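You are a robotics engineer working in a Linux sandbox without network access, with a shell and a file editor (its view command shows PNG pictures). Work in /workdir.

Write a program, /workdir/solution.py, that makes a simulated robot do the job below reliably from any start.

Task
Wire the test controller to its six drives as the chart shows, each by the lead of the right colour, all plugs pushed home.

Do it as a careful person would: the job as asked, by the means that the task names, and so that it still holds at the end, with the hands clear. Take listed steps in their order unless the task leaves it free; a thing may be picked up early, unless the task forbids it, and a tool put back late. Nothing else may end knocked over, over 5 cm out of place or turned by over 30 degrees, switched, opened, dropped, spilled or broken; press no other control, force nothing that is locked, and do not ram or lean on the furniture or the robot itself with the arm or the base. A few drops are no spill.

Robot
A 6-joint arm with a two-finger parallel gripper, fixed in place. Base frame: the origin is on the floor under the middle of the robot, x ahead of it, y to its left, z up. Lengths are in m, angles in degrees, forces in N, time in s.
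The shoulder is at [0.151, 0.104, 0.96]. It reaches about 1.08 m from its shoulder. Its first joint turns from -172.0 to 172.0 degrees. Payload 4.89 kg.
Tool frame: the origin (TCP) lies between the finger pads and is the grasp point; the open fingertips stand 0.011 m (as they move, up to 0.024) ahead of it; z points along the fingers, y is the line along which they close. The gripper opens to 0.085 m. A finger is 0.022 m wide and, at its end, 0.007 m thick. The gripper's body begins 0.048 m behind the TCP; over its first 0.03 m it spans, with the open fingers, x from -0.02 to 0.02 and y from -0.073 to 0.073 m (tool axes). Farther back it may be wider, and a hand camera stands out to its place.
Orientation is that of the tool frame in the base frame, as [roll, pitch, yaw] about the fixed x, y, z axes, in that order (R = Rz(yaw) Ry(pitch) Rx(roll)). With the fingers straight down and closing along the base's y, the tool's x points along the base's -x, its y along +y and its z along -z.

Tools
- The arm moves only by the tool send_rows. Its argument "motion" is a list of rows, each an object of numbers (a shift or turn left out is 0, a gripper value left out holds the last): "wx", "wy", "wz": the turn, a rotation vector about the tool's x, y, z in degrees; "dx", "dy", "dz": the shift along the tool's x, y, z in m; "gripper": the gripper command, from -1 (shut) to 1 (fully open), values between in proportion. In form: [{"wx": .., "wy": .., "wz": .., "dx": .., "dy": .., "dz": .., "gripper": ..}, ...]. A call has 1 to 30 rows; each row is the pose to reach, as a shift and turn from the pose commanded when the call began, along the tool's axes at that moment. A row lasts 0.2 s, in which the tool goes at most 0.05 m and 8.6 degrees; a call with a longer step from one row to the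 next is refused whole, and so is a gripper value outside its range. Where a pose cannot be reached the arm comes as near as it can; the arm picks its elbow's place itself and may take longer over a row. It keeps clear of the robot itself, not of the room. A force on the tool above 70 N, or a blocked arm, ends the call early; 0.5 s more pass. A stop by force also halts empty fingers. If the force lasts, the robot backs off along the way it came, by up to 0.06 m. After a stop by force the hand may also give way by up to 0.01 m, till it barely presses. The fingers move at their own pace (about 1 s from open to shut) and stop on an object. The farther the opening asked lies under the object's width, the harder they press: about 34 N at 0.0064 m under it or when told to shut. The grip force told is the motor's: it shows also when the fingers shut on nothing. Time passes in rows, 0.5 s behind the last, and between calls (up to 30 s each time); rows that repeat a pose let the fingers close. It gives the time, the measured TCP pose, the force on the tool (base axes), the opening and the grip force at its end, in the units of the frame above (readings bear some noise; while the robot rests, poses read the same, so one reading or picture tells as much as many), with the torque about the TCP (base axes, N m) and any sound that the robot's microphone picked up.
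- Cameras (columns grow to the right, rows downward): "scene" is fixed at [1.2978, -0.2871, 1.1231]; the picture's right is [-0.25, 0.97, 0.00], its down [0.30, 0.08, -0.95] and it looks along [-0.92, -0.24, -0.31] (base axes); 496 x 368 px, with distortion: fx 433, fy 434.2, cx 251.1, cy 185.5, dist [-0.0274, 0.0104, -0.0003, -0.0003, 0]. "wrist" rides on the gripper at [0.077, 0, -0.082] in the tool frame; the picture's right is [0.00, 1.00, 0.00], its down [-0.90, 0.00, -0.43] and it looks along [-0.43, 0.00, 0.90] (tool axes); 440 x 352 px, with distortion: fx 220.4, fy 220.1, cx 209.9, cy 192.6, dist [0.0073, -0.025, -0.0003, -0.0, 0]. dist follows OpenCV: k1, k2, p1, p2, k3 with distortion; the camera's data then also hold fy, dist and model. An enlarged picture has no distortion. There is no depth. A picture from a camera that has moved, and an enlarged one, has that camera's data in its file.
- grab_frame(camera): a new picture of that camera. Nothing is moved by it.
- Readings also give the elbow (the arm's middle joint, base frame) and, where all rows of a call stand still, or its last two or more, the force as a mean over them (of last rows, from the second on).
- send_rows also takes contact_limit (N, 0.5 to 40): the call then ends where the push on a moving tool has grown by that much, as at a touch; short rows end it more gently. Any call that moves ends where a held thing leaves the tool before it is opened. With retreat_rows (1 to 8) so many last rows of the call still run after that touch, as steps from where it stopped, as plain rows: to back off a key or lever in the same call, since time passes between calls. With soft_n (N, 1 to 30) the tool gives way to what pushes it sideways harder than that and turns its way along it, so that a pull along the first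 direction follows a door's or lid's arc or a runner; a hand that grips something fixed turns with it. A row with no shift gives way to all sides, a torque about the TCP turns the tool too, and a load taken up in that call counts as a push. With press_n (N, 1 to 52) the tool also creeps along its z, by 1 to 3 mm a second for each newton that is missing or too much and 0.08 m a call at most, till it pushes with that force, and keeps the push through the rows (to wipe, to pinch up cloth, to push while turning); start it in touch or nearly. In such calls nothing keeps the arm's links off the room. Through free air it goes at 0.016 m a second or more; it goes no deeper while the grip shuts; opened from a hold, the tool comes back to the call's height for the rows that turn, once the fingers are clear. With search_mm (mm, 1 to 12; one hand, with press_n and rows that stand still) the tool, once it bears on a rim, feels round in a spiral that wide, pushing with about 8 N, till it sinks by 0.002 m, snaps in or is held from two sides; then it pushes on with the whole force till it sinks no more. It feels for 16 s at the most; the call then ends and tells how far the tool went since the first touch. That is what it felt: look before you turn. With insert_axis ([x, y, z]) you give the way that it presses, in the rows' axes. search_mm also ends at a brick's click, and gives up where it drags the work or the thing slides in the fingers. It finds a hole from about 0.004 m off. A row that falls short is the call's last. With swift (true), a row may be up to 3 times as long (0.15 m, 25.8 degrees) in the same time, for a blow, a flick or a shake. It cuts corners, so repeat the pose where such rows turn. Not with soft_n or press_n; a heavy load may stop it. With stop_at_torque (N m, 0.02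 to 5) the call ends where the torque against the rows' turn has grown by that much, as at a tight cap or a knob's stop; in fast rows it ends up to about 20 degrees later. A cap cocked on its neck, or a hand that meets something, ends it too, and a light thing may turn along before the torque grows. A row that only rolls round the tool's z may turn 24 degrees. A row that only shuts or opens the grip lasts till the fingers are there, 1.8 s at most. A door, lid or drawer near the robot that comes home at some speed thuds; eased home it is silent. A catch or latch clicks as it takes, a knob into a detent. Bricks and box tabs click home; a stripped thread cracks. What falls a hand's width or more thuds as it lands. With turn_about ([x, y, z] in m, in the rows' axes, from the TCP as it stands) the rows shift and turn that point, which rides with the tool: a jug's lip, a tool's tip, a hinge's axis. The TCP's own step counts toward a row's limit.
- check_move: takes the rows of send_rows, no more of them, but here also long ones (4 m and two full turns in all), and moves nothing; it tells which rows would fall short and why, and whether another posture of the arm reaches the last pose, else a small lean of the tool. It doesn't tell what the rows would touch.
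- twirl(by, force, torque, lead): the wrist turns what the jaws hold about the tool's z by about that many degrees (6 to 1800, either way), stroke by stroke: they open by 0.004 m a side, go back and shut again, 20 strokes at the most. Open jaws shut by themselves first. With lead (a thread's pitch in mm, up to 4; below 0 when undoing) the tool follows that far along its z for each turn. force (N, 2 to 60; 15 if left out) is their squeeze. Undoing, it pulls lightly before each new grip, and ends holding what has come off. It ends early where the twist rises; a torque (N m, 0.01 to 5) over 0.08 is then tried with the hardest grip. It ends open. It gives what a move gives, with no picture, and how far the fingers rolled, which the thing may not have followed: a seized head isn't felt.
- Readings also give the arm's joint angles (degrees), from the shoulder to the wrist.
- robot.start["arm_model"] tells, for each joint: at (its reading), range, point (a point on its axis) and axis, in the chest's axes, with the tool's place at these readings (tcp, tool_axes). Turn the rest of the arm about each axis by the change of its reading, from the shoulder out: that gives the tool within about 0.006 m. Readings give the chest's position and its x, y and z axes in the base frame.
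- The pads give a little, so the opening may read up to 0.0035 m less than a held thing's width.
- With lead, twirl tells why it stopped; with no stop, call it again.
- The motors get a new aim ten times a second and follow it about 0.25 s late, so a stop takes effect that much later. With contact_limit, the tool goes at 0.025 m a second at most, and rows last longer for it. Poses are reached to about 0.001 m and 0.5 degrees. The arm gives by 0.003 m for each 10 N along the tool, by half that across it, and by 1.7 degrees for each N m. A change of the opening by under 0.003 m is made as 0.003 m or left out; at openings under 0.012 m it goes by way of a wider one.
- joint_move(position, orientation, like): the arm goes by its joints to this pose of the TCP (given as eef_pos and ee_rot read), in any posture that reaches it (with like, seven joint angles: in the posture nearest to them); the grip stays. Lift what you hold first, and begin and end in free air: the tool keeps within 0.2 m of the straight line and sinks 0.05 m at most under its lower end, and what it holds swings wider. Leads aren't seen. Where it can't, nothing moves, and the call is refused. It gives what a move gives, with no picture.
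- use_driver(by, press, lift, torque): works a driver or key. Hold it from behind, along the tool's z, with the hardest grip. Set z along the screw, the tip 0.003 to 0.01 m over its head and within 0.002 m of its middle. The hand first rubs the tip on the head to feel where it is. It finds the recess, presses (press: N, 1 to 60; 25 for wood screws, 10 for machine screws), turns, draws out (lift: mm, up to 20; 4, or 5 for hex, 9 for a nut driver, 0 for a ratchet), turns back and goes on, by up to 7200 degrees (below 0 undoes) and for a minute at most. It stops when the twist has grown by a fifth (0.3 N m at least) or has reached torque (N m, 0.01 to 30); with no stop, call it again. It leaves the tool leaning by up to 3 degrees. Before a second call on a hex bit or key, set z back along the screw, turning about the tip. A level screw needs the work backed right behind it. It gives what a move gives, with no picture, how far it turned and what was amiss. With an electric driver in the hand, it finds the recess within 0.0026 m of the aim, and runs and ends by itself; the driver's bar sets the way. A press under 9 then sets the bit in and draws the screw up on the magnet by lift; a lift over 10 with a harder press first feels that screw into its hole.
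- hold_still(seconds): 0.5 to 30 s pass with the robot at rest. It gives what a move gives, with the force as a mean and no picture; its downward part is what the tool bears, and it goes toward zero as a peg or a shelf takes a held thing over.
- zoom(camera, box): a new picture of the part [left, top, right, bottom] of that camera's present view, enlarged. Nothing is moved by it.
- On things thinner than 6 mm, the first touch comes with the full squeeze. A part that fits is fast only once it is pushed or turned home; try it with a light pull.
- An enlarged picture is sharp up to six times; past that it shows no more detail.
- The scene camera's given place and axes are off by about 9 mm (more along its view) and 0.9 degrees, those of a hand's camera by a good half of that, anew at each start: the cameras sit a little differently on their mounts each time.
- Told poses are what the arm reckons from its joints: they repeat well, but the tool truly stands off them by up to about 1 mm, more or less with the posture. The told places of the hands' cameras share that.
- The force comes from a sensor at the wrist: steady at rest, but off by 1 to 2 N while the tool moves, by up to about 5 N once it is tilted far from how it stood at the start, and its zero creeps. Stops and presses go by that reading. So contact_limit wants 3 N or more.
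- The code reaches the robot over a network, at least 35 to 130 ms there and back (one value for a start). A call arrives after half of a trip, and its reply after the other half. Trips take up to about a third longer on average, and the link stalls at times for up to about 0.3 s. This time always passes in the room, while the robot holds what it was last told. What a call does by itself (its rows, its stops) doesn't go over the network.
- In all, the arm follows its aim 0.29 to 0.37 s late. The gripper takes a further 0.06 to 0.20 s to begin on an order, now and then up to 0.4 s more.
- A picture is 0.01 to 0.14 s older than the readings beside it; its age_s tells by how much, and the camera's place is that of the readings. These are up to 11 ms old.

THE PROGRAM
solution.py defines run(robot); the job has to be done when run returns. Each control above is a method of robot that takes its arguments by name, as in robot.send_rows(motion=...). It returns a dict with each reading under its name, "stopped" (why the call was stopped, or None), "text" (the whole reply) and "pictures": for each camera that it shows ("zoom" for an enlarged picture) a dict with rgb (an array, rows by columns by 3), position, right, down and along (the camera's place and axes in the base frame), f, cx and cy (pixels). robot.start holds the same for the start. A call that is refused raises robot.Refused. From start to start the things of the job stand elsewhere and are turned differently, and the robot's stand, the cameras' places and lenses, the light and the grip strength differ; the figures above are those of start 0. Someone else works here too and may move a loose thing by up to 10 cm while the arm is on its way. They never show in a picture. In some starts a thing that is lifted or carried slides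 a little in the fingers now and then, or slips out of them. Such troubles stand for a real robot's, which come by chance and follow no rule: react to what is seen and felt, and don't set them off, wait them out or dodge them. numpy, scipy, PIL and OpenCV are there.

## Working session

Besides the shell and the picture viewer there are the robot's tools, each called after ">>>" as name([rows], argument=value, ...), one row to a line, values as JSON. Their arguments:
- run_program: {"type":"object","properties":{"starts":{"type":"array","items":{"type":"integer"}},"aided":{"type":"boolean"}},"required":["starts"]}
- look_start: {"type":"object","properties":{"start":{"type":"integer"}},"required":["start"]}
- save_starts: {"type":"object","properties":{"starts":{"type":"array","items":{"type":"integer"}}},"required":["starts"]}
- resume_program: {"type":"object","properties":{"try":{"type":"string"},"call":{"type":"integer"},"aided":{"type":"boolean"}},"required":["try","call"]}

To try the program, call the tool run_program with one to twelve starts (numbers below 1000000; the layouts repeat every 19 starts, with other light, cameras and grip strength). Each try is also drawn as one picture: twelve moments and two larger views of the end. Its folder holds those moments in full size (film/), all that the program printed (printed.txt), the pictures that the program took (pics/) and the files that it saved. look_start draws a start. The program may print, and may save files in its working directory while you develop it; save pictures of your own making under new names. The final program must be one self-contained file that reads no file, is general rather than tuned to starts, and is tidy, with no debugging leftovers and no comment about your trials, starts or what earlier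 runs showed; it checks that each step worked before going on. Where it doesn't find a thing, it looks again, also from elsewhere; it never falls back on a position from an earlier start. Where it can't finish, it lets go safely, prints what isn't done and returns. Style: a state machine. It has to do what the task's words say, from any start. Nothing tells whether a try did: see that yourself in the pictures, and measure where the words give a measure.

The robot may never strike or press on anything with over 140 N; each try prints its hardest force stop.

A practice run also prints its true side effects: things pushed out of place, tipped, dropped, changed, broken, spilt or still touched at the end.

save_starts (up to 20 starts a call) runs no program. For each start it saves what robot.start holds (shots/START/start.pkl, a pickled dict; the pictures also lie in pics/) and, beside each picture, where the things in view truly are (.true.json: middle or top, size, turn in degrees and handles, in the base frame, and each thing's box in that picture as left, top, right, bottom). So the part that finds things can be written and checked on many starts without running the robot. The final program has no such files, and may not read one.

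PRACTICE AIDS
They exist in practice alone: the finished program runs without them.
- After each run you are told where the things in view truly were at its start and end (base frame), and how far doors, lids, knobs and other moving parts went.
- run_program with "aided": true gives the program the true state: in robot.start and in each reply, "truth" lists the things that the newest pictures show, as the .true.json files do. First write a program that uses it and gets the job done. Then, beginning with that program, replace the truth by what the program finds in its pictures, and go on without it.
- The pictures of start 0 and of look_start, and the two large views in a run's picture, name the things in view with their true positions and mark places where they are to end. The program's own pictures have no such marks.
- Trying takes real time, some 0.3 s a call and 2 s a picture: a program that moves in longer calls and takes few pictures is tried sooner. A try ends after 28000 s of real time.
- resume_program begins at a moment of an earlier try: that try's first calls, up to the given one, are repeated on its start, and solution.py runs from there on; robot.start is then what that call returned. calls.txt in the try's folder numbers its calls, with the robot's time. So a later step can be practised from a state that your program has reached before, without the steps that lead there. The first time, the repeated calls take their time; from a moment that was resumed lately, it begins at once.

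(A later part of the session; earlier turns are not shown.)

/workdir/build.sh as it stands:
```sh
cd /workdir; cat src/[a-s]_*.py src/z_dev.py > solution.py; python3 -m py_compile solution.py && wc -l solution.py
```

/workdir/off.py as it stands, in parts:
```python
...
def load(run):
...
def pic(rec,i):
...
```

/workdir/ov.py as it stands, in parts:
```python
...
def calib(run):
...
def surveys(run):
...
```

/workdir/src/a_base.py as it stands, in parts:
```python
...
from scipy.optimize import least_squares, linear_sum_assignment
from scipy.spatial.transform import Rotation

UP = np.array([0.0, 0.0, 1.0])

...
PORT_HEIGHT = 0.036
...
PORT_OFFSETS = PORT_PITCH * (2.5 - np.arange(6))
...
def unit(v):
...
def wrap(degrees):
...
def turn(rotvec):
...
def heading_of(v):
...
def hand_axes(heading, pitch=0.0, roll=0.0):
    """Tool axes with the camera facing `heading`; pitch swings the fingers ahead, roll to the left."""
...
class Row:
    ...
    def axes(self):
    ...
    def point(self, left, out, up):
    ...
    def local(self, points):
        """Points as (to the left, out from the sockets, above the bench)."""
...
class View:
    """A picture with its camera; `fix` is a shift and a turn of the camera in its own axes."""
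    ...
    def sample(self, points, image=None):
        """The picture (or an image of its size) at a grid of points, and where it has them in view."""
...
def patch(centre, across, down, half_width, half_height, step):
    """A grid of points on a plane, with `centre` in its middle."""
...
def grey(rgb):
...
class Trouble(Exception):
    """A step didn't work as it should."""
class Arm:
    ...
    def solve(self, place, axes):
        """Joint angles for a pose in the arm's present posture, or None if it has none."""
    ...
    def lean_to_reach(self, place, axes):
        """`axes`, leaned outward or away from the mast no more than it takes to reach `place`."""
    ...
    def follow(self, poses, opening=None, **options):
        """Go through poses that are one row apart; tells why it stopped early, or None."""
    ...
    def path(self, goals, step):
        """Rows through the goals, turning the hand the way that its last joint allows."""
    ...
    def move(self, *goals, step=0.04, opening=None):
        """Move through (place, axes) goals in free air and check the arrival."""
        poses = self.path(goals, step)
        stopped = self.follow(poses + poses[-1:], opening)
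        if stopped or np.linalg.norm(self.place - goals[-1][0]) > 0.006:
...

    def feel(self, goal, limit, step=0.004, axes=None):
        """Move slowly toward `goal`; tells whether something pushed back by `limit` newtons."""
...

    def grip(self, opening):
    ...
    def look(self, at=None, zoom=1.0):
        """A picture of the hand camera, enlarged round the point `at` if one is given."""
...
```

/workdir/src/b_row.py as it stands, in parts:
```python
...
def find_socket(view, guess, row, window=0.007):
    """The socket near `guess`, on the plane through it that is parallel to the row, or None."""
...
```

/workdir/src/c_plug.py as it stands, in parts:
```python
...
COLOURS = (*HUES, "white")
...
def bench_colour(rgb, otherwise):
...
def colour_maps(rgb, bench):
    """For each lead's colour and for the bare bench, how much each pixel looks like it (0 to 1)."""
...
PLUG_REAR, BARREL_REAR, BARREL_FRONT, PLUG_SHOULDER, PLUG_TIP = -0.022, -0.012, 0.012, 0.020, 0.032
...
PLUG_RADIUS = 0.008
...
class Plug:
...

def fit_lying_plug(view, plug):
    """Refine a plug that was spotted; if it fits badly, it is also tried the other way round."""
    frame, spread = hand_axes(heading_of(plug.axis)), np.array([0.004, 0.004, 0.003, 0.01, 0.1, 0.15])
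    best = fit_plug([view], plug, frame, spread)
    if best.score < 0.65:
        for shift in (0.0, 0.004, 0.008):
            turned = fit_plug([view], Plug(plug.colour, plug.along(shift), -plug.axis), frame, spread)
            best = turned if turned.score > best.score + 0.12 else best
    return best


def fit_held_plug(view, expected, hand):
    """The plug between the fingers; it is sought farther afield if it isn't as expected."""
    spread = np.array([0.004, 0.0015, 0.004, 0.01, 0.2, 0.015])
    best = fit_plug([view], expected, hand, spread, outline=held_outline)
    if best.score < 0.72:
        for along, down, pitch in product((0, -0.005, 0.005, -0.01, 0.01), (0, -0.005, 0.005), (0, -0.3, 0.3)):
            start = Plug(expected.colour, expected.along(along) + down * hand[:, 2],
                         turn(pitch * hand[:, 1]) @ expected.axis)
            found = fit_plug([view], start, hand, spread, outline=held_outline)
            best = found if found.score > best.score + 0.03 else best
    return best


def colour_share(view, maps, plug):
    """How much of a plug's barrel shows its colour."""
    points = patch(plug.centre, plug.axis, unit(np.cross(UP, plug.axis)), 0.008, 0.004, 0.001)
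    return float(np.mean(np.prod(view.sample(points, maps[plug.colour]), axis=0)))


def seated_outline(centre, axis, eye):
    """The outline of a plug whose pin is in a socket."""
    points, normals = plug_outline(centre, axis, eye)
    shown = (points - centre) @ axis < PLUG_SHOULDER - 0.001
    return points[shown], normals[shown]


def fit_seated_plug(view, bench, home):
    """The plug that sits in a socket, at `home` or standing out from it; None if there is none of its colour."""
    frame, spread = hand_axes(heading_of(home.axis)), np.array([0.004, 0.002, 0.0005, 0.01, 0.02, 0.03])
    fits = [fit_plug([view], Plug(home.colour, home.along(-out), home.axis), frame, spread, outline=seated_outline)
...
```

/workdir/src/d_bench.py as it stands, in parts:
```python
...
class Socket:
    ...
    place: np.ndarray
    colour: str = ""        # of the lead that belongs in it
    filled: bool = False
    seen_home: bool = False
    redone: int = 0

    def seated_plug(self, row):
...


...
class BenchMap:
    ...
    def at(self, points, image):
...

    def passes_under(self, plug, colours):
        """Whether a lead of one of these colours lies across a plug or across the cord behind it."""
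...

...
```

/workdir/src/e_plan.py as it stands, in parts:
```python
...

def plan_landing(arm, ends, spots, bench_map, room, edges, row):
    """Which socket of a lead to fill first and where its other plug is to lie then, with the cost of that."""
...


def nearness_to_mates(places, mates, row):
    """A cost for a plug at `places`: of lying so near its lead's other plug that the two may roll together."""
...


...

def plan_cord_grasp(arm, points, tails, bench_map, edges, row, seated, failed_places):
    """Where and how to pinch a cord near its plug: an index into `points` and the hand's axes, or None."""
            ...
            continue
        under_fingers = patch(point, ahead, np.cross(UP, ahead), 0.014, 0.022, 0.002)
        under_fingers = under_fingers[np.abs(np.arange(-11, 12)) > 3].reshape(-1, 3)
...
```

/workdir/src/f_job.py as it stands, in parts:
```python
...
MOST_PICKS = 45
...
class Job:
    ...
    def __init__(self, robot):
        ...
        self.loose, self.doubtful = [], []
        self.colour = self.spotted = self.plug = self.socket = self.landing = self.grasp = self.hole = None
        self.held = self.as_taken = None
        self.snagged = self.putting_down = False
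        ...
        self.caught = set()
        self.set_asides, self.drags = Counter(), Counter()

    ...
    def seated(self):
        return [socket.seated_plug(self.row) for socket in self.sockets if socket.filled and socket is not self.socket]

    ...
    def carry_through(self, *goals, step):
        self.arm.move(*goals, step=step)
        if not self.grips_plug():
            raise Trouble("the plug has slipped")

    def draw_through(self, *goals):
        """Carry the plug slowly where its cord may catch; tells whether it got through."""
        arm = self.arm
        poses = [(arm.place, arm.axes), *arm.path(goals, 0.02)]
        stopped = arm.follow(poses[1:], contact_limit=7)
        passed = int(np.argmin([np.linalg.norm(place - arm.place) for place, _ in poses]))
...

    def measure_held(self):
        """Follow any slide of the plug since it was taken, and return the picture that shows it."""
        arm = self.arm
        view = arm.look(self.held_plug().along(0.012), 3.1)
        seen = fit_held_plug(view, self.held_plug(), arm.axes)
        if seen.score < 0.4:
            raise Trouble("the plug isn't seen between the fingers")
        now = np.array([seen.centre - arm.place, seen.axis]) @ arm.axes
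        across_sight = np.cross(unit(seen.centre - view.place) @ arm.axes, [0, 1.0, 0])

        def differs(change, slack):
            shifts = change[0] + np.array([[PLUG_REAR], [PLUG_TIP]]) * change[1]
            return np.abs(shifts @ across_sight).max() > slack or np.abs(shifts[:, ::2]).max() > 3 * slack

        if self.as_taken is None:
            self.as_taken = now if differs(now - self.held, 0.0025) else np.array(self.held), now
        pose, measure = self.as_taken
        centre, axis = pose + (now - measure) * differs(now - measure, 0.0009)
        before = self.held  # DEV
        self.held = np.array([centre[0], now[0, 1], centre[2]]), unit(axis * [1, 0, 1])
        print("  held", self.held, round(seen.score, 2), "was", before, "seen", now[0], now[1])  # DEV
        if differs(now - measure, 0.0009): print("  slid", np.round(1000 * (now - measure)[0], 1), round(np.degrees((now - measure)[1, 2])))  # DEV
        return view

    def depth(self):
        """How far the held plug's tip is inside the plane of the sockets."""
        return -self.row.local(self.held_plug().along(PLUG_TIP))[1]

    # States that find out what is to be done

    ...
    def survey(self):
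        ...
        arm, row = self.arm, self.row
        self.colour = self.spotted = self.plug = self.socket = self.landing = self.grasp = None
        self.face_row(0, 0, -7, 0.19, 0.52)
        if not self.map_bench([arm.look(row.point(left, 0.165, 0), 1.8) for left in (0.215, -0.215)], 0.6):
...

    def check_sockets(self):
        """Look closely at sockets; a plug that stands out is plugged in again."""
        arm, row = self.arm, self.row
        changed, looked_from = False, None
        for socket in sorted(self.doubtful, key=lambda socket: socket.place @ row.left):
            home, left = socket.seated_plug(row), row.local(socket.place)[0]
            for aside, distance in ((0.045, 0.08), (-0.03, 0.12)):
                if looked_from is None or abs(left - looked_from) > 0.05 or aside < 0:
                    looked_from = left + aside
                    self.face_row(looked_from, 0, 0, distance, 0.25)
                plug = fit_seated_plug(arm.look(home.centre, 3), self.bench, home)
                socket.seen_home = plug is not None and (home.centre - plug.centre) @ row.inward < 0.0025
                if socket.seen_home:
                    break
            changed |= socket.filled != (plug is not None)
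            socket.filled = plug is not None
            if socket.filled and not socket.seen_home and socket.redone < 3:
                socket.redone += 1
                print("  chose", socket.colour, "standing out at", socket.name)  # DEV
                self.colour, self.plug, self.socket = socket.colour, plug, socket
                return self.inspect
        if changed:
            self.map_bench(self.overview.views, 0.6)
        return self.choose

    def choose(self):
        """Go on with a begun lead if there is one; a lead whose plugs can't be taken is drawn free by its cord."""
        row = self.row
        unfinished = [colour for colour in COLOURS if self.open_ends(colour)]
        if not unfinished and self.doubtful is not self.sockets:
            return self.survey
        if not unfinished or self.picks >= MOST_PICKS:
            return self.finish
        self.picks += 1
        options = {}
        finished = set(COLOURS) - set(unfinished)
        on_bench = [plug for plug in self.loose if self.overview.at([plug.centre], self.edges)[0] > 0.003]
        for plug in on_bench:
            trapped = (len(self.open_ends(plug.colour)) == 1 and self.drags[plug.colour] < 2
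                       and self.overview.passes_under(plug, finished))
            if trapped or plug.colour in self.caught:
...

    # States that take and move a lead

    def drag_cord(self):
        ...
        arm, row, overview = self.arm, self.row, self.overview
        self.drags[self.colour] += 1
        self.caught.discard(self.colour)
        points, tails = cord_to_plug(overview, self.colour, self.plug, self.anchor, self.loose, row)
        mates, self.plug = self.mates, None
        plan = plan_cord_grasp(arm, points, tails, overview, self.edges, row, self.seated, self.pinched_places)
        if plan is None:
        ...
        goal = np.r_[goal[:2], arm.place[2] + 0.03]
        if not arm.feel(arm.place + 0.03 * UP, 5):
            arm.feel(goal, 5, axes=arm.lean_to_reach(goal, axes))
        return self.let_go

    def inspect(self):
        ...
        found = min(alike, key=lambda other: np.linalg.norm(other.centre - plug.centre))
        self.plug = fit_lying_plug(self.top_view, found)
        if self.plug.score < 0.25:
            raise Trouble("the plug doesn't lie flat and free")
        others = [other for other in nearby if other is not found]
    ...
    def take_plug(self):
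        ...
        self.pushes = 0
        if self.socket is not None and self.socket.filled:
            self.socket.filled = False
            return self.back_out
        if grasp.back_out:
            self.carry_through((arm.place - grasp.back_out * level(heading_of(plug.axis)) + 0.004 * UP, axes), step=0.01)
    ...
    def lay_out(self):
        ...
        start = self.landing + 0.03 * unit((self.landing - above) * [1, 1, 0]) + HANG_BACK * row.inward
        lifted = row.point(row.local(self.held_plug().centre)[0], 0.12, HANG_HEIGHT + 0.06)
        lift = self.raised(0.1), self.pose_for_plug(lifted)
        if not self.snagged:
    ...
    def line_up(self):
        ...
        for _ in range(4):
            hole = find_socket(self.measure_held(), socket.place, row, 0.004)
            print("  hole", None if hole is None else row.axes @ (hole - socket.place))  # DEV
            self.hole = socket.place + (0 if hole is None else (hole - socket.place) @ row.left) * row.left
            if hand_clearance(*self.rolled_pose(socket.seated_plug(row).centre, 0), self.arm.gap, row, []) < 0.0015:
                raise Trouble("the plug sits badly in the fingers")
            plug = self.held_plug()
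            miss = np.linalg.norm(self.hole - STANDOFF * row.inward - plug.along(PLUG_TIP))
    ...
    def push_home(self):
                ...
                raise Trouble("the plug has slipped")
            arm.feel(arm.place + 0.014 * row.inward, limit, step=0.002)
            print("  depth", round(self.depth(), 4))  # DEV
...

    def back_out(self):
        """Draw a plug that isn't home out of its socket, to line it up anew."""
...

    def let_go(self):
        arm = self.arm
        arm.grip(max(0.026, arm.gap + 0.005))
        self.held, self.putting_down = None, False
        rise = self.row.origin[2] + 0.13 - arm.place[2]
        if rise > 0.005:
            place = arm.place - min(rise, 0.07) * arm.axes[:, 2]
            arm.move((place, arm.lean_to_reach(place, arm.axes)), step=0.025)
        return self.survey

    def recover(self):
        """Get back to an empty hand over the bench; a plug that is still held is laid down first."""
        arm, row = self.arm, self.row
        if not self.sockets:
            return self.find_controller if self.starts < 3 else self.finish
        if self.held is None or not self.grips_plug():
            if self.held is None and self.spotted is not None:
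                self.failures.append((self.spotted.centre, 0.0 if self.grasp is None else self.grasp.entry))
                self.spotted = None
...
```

```bash
cd /workdir && mkdir -p bak/v18 && cp src/*.py bak/v18/ && cat > ed.py <<'E'
def sub(f,a,b):
    s=open(f).read(); assert s.count(a)==1,(f,a,s.count(a))
    open(f,'w').write(s.replace(a,b))
def between(f,a,b,new):
    s=open(f).read(); assert s.count(a)==1,(f,a,s.count(a)); i=s.index(a); j=s.index(b,i+1)
    open(f,'w').write(s[:i]+new+s[j:])
A='src/a_base.py'; B='src/b_row.py'; C='src/c_plug.py'; D='src/d_bench.py'; E='src/e_plan.py'; F='src/f_job.py'
E
python3 - <<'X'
from ed import *
sub(A,'''from scipy.spatial.transform import Rotation
''','''from scipy.spatial.transform import Rotation
from scipy.stats import theilslopes
''')
between(A,'''        poses = self.path(goals, step)
        stopped''','''    def feel''','''        for _ in range(2):
            poses = self.path(goals, step)
            stopped = self.follow(poses + poses[-1:], opening)
            miss = np.linalg.norm(self.place - goals[-1][0])
            if not stopped and miss < 0.006:
                return
            if stopped or miss > 0.02:
                break
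            goals = goals[-1:]
        raise Trouble(f"a move fell short ({stopped})")

''')
between(C,'def fit_lying_plug','def colour_share','''def fit_lying_plug(view, plug):
    """Refine a plug that was spotted; if it fits badly, it is also sought a little turned and shifted."""
    frame, spread = hand_axes(heading_of(plug.axis)), np.array([0.004, 0.004, 0.003, 0.01, 0.1, 0.15])
    fits = []
    for shift, angle in product((0, -0.003, 0.003), (0, -0.14, 0.14)):
        fits.append(fit_plug([view], Plug(plug.colour, plug.along(shift), turn(angle * UP) @ plug.axis), frame, spread))
        if fits[-1].score > 0.75:
            break
    return max(fits, key=lambda fit: fit.score)


def right_way_round(view, bench, plug):
    """A white plug's two ends look much alike: the rear is the brighter one and has the cord."""
    white, brightness = colour_maps(view.rgb, bench)["white"], grey(view.rgb) + 1
    middle, side = plug.along((BARREL_REAR + PLUG_SHOULDER) / 2), unit(np.cross(UP, plug.axis))

    def like_rear(way):
        fan = np.array([turn(angle * UP) @ way for angle in np.radians(np.arange(-30, 31, 5))])
        cords = middle + 0.027 * way + fan[:, None] * np.arange(0.004, 0.018, 0.001)[:, None]
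        bands = [patch(middle + along * way, way, side, 0.003, half_width, 0.0005)
                 for along, half_width in ((0.012, 0.006), (0.021, 0.003))]
        return (view.sample(cords, white)[0].mean(axis=1).max()
                + sum(np.log(view.sample(band, brightness)[0].mean()) for band in bands))

    if like_rear(-plug.axis) > like_rear(plug.axis):
        return plug
    return fit_lying_plug(view, Plug(plug.colour, 2 * middle - plug.centre, -plug.axis))


def fit_held_plug(view, expected, hand):
    """The plug between the fingers; it is sought farther afield if it isn't as expected."""
    spread = np.array([0.004, 0.0015, 0.004, 0.01, 0.2, 0.015])
    best = fit_plug([view], expected, hand, spread, outline=held_outline)
    if best.score < 0.8:
        for along, down, pitch in product((0, -0.005, 0.005, -0.01, 0.01), (0, -0.005, 0.005), (0, -0.25, 0.25)):
            start = Plug(expected.colour, expected.along(along) + down * hand[:, 2],
                         turn(pitch * hand[:, 1]) @ expected.axis)
            found = fit_plug([view], start, hand, spread, outline=held_outline)
            if found.score > max(best.score + 0.05, 0.72) and found.axis @ expected.axis > np.cos(0.4):
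                best = found
    return best


''')
sub(D,'''    seen_home: bool = False
''','''    stands_out: float = 0.0     # how far its plug was last seen to stand out
    seen_home: bool = False
''')
sub(D,'''    colour: str = ""        # of''','''    colour: str = ""            # of''')
sub(D,'''    def passes_under(self''','''    def curl(self, plug):
        """To which side of a plug its cord curls round: from -1 (to its right) to 1 (to its left)."""
        start = self.slide_along_sight(plug.along(PLUG_REAR), PLUG_RADIUS)
        steps = np.diff(self.trace_cord(plug.colour, start, heading_of(-plug.axis), 0.27), axis=0)
        headings = [heading_of(step) for step in (-plug.axis, *steps)]
        return float(np.clip(-np.sum(wrap(np.diff(headings))) / 120, -1, 1))

    def passes_under(self''')
between(E,'def plan_landing','def nearness_to_mates','''def plan_landings(arm, ends, spots, bench_map, room, edges, row):
    """For each socket of a lead that may be filled first: a cost, the socket, and where the other plug is to lie."""
    left, out, _ = row.local(spots).T
    for first, second in permutations(ends):
        away = (spots - first.seated_plug(row).centre) * [1, 1, 0]
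        span = np.linalg.norm(away, axis=1)
        costs = (crowding(bench_map, room, edges, spots, unit(away)) + 8 * np.abs(0.33 - span) + 100 * (span > 0.34)
                 + 100 * (away @ (second.place - first.place) <= 0) + 15 * np.maximum(0.19 - out, 0)
                 + 15 * np.maximum(np.abs(left) - 0.28, 0))
        for index in np.argsort(costs)[:40:4]:
            joints = arm.solve(spots[index] + 0.02 * UP, hand_axes(heading_of(away[index])))
            awkward = 1.5 if joints is None else max(abs(np.degrees(joints[5])) - 140, 0) / 30
            yield costs[index] + awkward, first, spots[index]


''')
sub(E,'def plan_cord_grasp(arm, points, tails,','def plan_cord_grasp(arm, colour, points, tails,')
between(E,'''        under_fingers = patch(''','''        bend = ''','''        under_hand = patch(point, ahead, np.cross(UP, ahead), 0.016, 0.022, 0.002)
        under_fingers = under_hand[np.abs(np.arange(-11, 12)) > 3].reshape(-1, 3)
        clutter = np.mean(bench_map.at(under_fingers, bench_map.maps[colour])) + 4 * sum(
            np.mean(bench_map.at(under_hand.reshape(-1, 3), bench_map.maps[other])) for other in COLOURS if other != colour)
''')

sub(F,'''        self.colour = self.spotted = self.plug = self.socket = self.landing = self.grasp = self.hole = None
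''','''        self.colour = self.spotted = self.plug = self.grasp = None
        self.source = self.socket = self.landing = self.hole = None
''')
sub(F,'''        self.set_asides, self.drags = Counter(), Counter()''','''        self.set_asides, self.freeings = Counter(), Counter()''')
sub(F,'''socket.filled and socket is not self.socket]''','''socket.filled and socket is not self.source]''')
sub(F,'''        if not self.grips_plug():
            raise Trouble("the plug has slipped")
        return not stopped
''','''        if not self.grips_plug():
            raise Trouble("the plug has slipped")
        if not stopped and np.linalg.norm(poses[-1][0] - arm.place) > 0.02:
            raise Trouble("a move fell short")
        return not stopped
''')
between(F,'''    def measure_held(self):''','''    def depth(self)''','''    def measure_held(self):
        """Follow any slide of the plug since it was taken; returns the picture, or None if it doesn't show how it sits."""
        arm = self.arm
        view = arm.look(self.held_plug().along(0.012), 3.1)
        seen = fit_held_plug(view, self.held_plug(), arm.axes)
        now = np.array([seen.centre - arm.place, seen.axis]) @ arm.axes
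        across_sight = np.cross(unit(seen.centre - view.place) @ arm.axes, [0, 1.0, 0])

        def differs(change, slack):
            shifts = change[0] + np.array([[PLUG_REAR], [PLUG_TIP]]) * change[1]
            return np.abs(shifts @ across_sight).max() > slack or np.abs(shifts[:, ::2]).max() > 3 * slack

        surprise = differs(now - self.held, 0.0025)
        if seen.score < (0.72 if surprise else 0.5):
            print("  unclear hold", round(seen.score, 2), surprise)  # DEV
            return None
        if self.as_taken is None:
            self.as_taken = now if surprise else np.array(self.held), now
        pose, measure = self.as_taken
        centre, axis = pose + (now - measure) * differs(now - measure, 0.0009)
        before = self.held  # DEV
        self.held = np.array([centre[0], now[0, 1], centre[2]]), unit(axis * [1, 0, 1])
        print("  held", self.held, round(seen.score, 2), "was", before, "seen", now[0], now[1])  # DEV
        if differs(now - measure, 0.0009): print("  slid", np.round(1000 * (now - measure)[0], 1), round(np.degrees((now - measure)[1, 2])))  # DEV
        return view

''')
sub(F,'''        self.colour = self.spotted = self.plug = self.socket = self.landing = self.grasp = None
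''','''        self.colour = self.spotted = self.plug = self.grasp = self.source = self.socket = self.landing = None
''')
between(F,'''    def check_sockets(self):''','''    # States that take and move a lead''','''    def check_sockets(self):
        """Look closely at sockets; a plug that stands out from the line of the others is seen to."""
        arm, row = self.arm, self.row
        changed, looked_from = False, None
        for socket in sorted(self.doubtful, key=lambda socket: socket.place @ row.left):
            home, left = socket.seated_plug(row), row.local(socket.place)[0]
            for aside, distance in ((0.045, 0.08), (-0.03, 0.12)):
                if looked_from is None or abs(left - looked_from) > 0.05 or aside < 0:
                    looked_from = left + aside
                    self.face_row(looked_from, 0, 0, distance, 0.25)
                plug = fit_seated_plug(arm.look(home.centre, 3), self.bench, home)
                if plug is not None:
                    socket.stands_out = (home.centre - plug.centre) @ row.inward
                    break
            changed |= socket.filled != (plug is not None)
            socket.filled = plug is not None
        filled = [socket for socket in self.doubtful if socket.filled]
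        lefts = np.array([row.local(socket.place)[0] for socket in filled])
        offsets = np.array([socket.stands_out for socket in filled])
        if len(filled) > 8:
            offsets -= theilslopes(offsets, lefts)[0] * lefts
            offsets -= min(np.median(offsets), 0.001)
        for socket, offset in zip(filled, offsets):
            socket.seen_home = offset < (0.0009 if len(filled) > 8 else 0.003)
        for socket in filled:
            if not socket.seen_home and socket.redone < (3 if socket.stands_out > 0.002 else 1):
                socket.redone += 1
                print("  chose", socket.colour, "standing out at", socket.name, np.round(1000 * offsets, 1))  # DEV
                self.colour, self.source, self.socket = socket.colour, socket, socket
                self.plug = Plug(socket.colour, socket.seated_plug(row).along(-socket.stands_out), row.inward)
                return self.inspect
        if changed:
            self.map_bench(self.overview.views, 0.6)
        return self.choose

    def choose(self):
        """Finish a begun lead if that can be done; else free a lead whose plugs can't be taken, or begin one."""
        unfinished = [colour for colour in COLOURS if self.open_ends(colour)]
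        if not unfinished and self.doubtful is not self.sockets:
            return self.survey
        if not unfinished or self.picks >= MOST_PICKS:
            return self.finish
        self.picks += 1
        options = self.ways_to_take(set(COLOURS) - set(unfinished))
        begun = [colour for colour in options if len(self.open_ends(colour)) == 1]
        stuck = [colour for colour in unfinished if colour not in options and (self.freeings[colour] < 3 or not options)]
        if begun:
            self.colour = min(begun, key=lambda colour: options[colour][0][0])
            self.plug, self.socket = options[self.colour][0][1], self.open_ends(self.colour)[0]
        elif stuck:
            self.colour = min(stuck, key=self.freeings.__getitem__)
            return self.free_lead
        else:
            self.begin_lead(options)
        print("  chose", self.colour, self.row.local(self.plug.centre), "->", self.socket.name.replace("the drive for port ", "dr.").replace("port ", "") if self.socket else "aside", "" if self.landing is None else self.row.local(self.landing))  # DEV
        return self.inspect

    def on_bench(self):
        """The loose plugs that don't hang over the bench's rim."""
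        return [plug for plug in self.loose if self.overview.at([plug.centre], self.edges)[0] > 0.003]

    def ways_to_take(self, finished):
        """For each colour, the plugs that can be taken with the cost of that, the easiest first."""
        options = {}
        for plug in self.on_bench():
            freeings, failed = self.freeings[plug.colour], self.failed_entries(plug)
            trapped = len(self.open_ends(plug.colour)) == 1 and self.overview.passes_under(plug, finished)
            if trapped: print("  trapped", plug.colour)  # DEV
            if trapped and freeings < 3 or plug.colour in self.caught or len(failed) >= 2 + freeings // 2:
                continue
            others = [other for other in self.loose if other is not plug]
            grasp = plan_grasp(self.arm, plug, self.overview, others, self.row, self.seated, failed)
            if grasp is not None:
                shut_in = any(under_drape(plug, self.ends(colour), self.row) for colour in finished)
                options.setdefault(plug.colour, []).append((min(grasp.cost, 4) + 0.8 * shut_in + len(failed), plug))
        return {colour: sorted(plugs, key=lambda option: option[0]) for colour, plugs in options.items()}

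    def plan_lay_out(self, colour, options):
        """The best way to begin a lead: its cost, the plug to take, its socket, and where the other plug is to lie.

        A cord that is laid out against its own curl tends to spring back into a loop.
        """
        room = self.overview.room(colour, self.loose)
        landings = list(plan_landings(self.arm, self.ends(colour), self.spots, self.overview, room, self.edges, self.row))
        ways = []
        for grasp_cost, plug in options:
            curl = self.overview.curl(plug)
            for cost, socket, spot in landings:
                against = max(-curl * np.sign((spot - socket.place) @ self.row.left), 0)
                ways.append((0.5 * grasp_cost + 0.3 * cost + 0.7 * against, plug, socket, spot))
        return min(ways, key=lambda way: way[0])

    def begin_lead(self, options):
        """Choose the next lead, or first a plug of another one that its cord would cover."""
        row = self.row
        leads = {colour: self.ends(colour) for colour in COLOURS}
        free = {colour: [plug for cost, plug in plugs if cost < plugs[0][0] + 0.7] for colour, plugs in options.items()}
        crossings = self.overview.crossings(self.loose)
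        costs = order_costs(free, leads, crossings, row)
        plans = {colour: self.plan_lay_out(colour, plugs) for colour, plugs in options.items()}
        print("  order", {c[:2]: (round(float(costs[c]), 2), round(float(options[c][0][0]), 2), round(float(plans[c][0]), 2)) for c in free}, crossings)  # DEV
        first = min(free, key=lambda colour: costs[colour] + plans[colour][0])
        for colour, plugs in free.items():
            covered = colour != first and all(under_drape(plug, leads[first], row) for plug in plugs)
            if covered and self.set_asides[colour] < 2:
                self.set_asides[colour] += 1
                self.colour, self.plug = colour, max(plugs, key=lambda plug: row.local(plug.centre)[1])
                return
        self.colour = first
        _, self.plug, self.socket, self.landing = plans[first]
        print("  curl", round(self.overview.curl(self.plug), 2))  # DEV
        self.snagged = any((first, colour) in crossings for colour in COLOURS if not self.open_ends(colour))

    def free_lead(self):
        """A lead that is plugged in at one end is pulled and laid out anew; any other is drawn free by its cord."""
        colour = self.colour
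        self.freeings[colour] += 1
        self.caught.discard(colour)
        if self.anchor is None or self.freeings[colour] % 3 == 0:
            self.plug = next((plug for plug in self.on_bench() if plug.colour == colour), None)
            print("  chose", self.colour, self.plug and self.row.local(self.plug.centre), "-> drag")  # DEV
            return self.drag_cord
        source = next(socket for socket in self.ends(colour) if socket.filled)
        _, self.plug, self.socket, self.landing = self.plan_lay_out(colour, [(0, source.seated_plug(self.row))])
        self.source, self.snagged = source, True
        print("  chose", self.colour, "anew from", source.name, "to", self.socket.name, self.row.local(self.landing), self.overview.curl(self.plug))  # DEV
        return self.inspect

''')
sub(F,'''        self.drags[self.colour] += 1
        self.caught.discard(self.colour)
''','')
sub(F,'plan_cord_grasp(arm, points, tails, overview, self.edges, row, self.seated, self.pinched_places)','''plan_cord_grasp(arm, self.colour, points, tails, overview, self.edges, row, self.seated,
                               self.pinched_places)''')
sub(F,'''        if not arm.feel(arm.place + 0.03 * UP, 5):
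            arm.feel(goal, 5, axes=arm.lean_to_reach(goal, axes))
''','''        pinched = arm.place
        if arm.feel(pinched + 0.03 * UP, 5) or arm.feel(goal, 5, axes=arm.lean_to_reach(goal, axes)):
            arm.move((arm.place + 0.3 * (pinched - arm.place), arm.axes), step=0.01)
''')
sub(F,'''        if self.plug.score < 0.25:
''','''        if plug.colour == "white" and self.source is None:
            self.plug = right_way_round(self.top_view, self.bench, self.plug)
        if self.plug.score < 0.25:
''')
sub(F,'''        self.plug = fit_lying_plug(self.top_view, found)
''','''        self.plug = fit_lying_plug(self.top_view, found if self.source is None else plug)
''')
sub(F,'''        if self.socket is not None and self.socket.filled:
            self.socket.filled = False
            return self.back_out
''','''        if self.source is not None:
            return self.push_again if self.landing is None and self.source.redone == 1 else self.unplug
''')
sub(F,'''        lifted = row.point(row.local(self.held_plug().centre)[0], 0.12, HANG_HEIGHT + 0.06)
''','''        lifted = row.point(row.local(self.held_plug().centre)[0], 0.12 if self.source is None else 0.22, HANG_HEIGHT + 0.06)
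''')
sub(F,'''            hole = find_socket(self.measure_held(), socket.place, row, 0.004)
''','''            view = self.measure_held()
            if view is None or hand_clearance(*self.rolled_pose(socket.seated_plug(row).centre, 0), self.arm.gap, row, []) < 0.0015:
                raise Trouble("the plug sits badly in the fingers")
            hole = find_socket(view, socket.place, row, 0.004)
''')
sub(F,'''            if hand_clearance(*self.rolled_pose(socket.seated_plug(row).centre, 0), self.arm.gap, row, []) < 0.0015:
                raise Trouble("the plug sits badly in the fingers")
            plug =''','''            plug =''')
sub(F,'arm.feel(arm.place + 0.014 * row.inward, limit, step=0.002)','arm.feel(arm.place + 0.02 * row.inward, limit, step=0.002)')
sub(F,'''    def back_out(self):''','''    def push_again(self):
        self.arm.feel(self.arm.place + 0.02 * self.row.inward, 20, step=0.002)
        return self.let_go

    def unplug(self):
        self.source.filled = False
        self.draw_back()
        return self.line_up if self.landing is None else self.lay_out

    def back_out(self):''')
sub(F,'''        arm = self.arm
        self.carry_through((arm.place - (self.depth() + STANDOFF) * self.row.inward, arm.axes), step=0.004)
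''','''        self.draw_back()
''')
sub(F,'''    # States that find out what is to be done''','''    def draw_back(self):
        """Draw the held plug straight back from the row, to where it is lined up."""
        self.carry_through((self.arm.place - (self.depth() + STANDOFF) * self.row.inward, self.arm.axes), step=0.004)

    # States that find out what is to be done''')
between(F,'''    def let_go(self):''','''    def recover(self)''','''    def let_go(self):
        """Open the hand and lift it; if a cord has hooked on a finger, give way to it and open wider."""
        arm = self.arm
        arm.grip(max(0.026, arm.gap + 0.005))
        self.held, self.putting_down = None, False
        for _ in range(4):
            start = arm.place
            rise = min(self.row.origin[2] + 0.13 - start[2], 0.07)
            place = start - rise * arm.axes[:, 2]
            if rise < 0.005 or not arm.feel(place, 6, step=0.01, axes=arm.lean_to_reach(place, arm.axes)):
                break
            print("  hooked", arm.force)  # DEV
            pull = np.clip(arm.force[:2], -4, 4) / 4
            arm.feel(np.r_[start[:2] + 0.015 * pull, (start[2] + arm.place[2]) / 2], 10, step=0.01)
            arm.grip(0.042)
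        return self.survey

''')
X
bash build.sh; python3 -c "import solution"; rm -f log.txt
cat > t19.py <<'E'
from ov import *
import off; off.print=lambda *a: None
for run in sys.argv[1:]:
    r=load(run); row,fix=calib(run); S=surveys(run)
    class R: start=r[0][2]; Refused=KeyError
    job=Job(R); job.row=row; job.arm.fix=fix; job.bench=bench_colour(pic(r,S[0][0])['rgb'],None)
    for name,o,colour,left in zip("ABCDEF",PORT_OFFSETS,("red","orange","green","purple","yellow","white"),(0.37,-0.2,0.285,-0.285,0.2,-0.37)):
        job.sockets+=[Socket("port "+name,row.point(o,0,PORT_HEIGHT),colour),Socket("the drive for port "+name,row.point(left,0,PORT_HEIGHT),colour)]
    for s in S[:14:2]:
        views=[View(pic(r,i),fix) for i in s[:2]]
        for k in job.sockets: k.filled=False
        job.map_bench(views,0.6)
        for k in job.sockets: k.filled=job.overview.shows(k.seated_plug(row))>0.35
        job.map_bench(views,0.6); o=[]
        for c in COLOURS:
            P=[p for p in job.loose if p.colour==c]
            if len(P)==2:
                o.append(c[0]+' '.join('%s%+.1f'%('L' if np.cross(p.axis,m.centre-p.centre)[2]>0 else 'R',job.overview.curl(p)) for p,m in permutations(P)))
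            for k in job.sockets:
                if k.colour==c and k.filled and len(P)==1: o.append('[%s seated %+.1f]'%(c[0],job.overview.curl(k.seated_plug(row))))
        print(s[1],' | '.join(o))
E
python3 t19.py 018_start321 018_start308
```

```text
1962 solution.py
19 rL+1.0 R-1.0 | oR-1.0 L+1.0 | yL+1.0 R-1.0 | gR-1.0 L+1.0 | pR-1.0 L+1.0 | wR-1.0 L-1.0
51 rL+1.0 R-1.0 | oL+1.0 R-1.0 | yL+1.0 R-1.0 | gR-1.0 L+1.0 | pL+1.0 R-1.0 | wL-0.0 L-1.0
92 oL+1.0 R-1.0 | yL+1.0 R-1.0 | gR-1.0 L+1.0 | pR-1.0 L+1.0 | wL-0.1 L-1.0
153 oL+1.0 R-1.0 | [y seated +1.0] | gR-1.0 L+1.0 | pR-1.0 L+1.0 | wR+0.2 R+0.1
193 oR+1.0 L-1.0 | [g seated -0.8] | pR-1.0 L+1.0 | wR+0.2 R+0.1
234 oL-1.0 R+1.0 | [p seated +0.8] | wR+0.2 R+0.1
279 [o seated -1.0]
19 rR-1.0 L+1.0 | oR-1.0 L+1.0 | yL+1.0 R-1.0 | gR-1.0 L+1.0 | pR-1.0 L+1.0 | wR-1.0 L+1.0
56 rL+1.0 R-1.0 | oR-1.0 L-0.0 | yR-1.0 L+1.0 | gR-1.0 L+1.0 | [p seated +1.0] | wL+1.0 R-1.0
96 [r seated +0.8] | oL+1.0 R-1.0 | yL+1.0 R-1.0 | gL+1.0 R-1.0 | wR-1.0 L+1.0
131 oL+1.0 R-1.0 | yL+1.0 R-1.0 | gL+1.0 R-1.0 | wR-1.0 L+1.0
177 oL+1.0 R-1.0 | gL+1.0 R-1.0 | wR-1.0 L+1.0
226 [o seated -0.7] | gR-1.0 L+0.5 | wR+1.0 L+1.0
268 [g seated -0.7] | wR+1.0 L-1.0
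```

```bash
cd /workdir && bash build.sh && wc -l src/*.py solution.py && ls runs | tail -20
```

```text
1962 solution.py
   347 src/a_base.py
   119 src/b_row.py
    87 src/b_text.py
   269 src/c_plug.py
   264 src/d_bench.py
   139 src/e_plan.py
   699 src/f_job.py
    43 src/t_collect.py
    38 src/z_dev.py
  1962 solution.py
  3967 total
015_start200
015_start201
015_start202
015_start203
015_start204
015_start205
015_start206
015_start207
016_start202
016_start207
016_start7
017_start207
018_start305
018_start308
018_start309
018_start310
018_start312
018_start314
018_start316
018_start321
```

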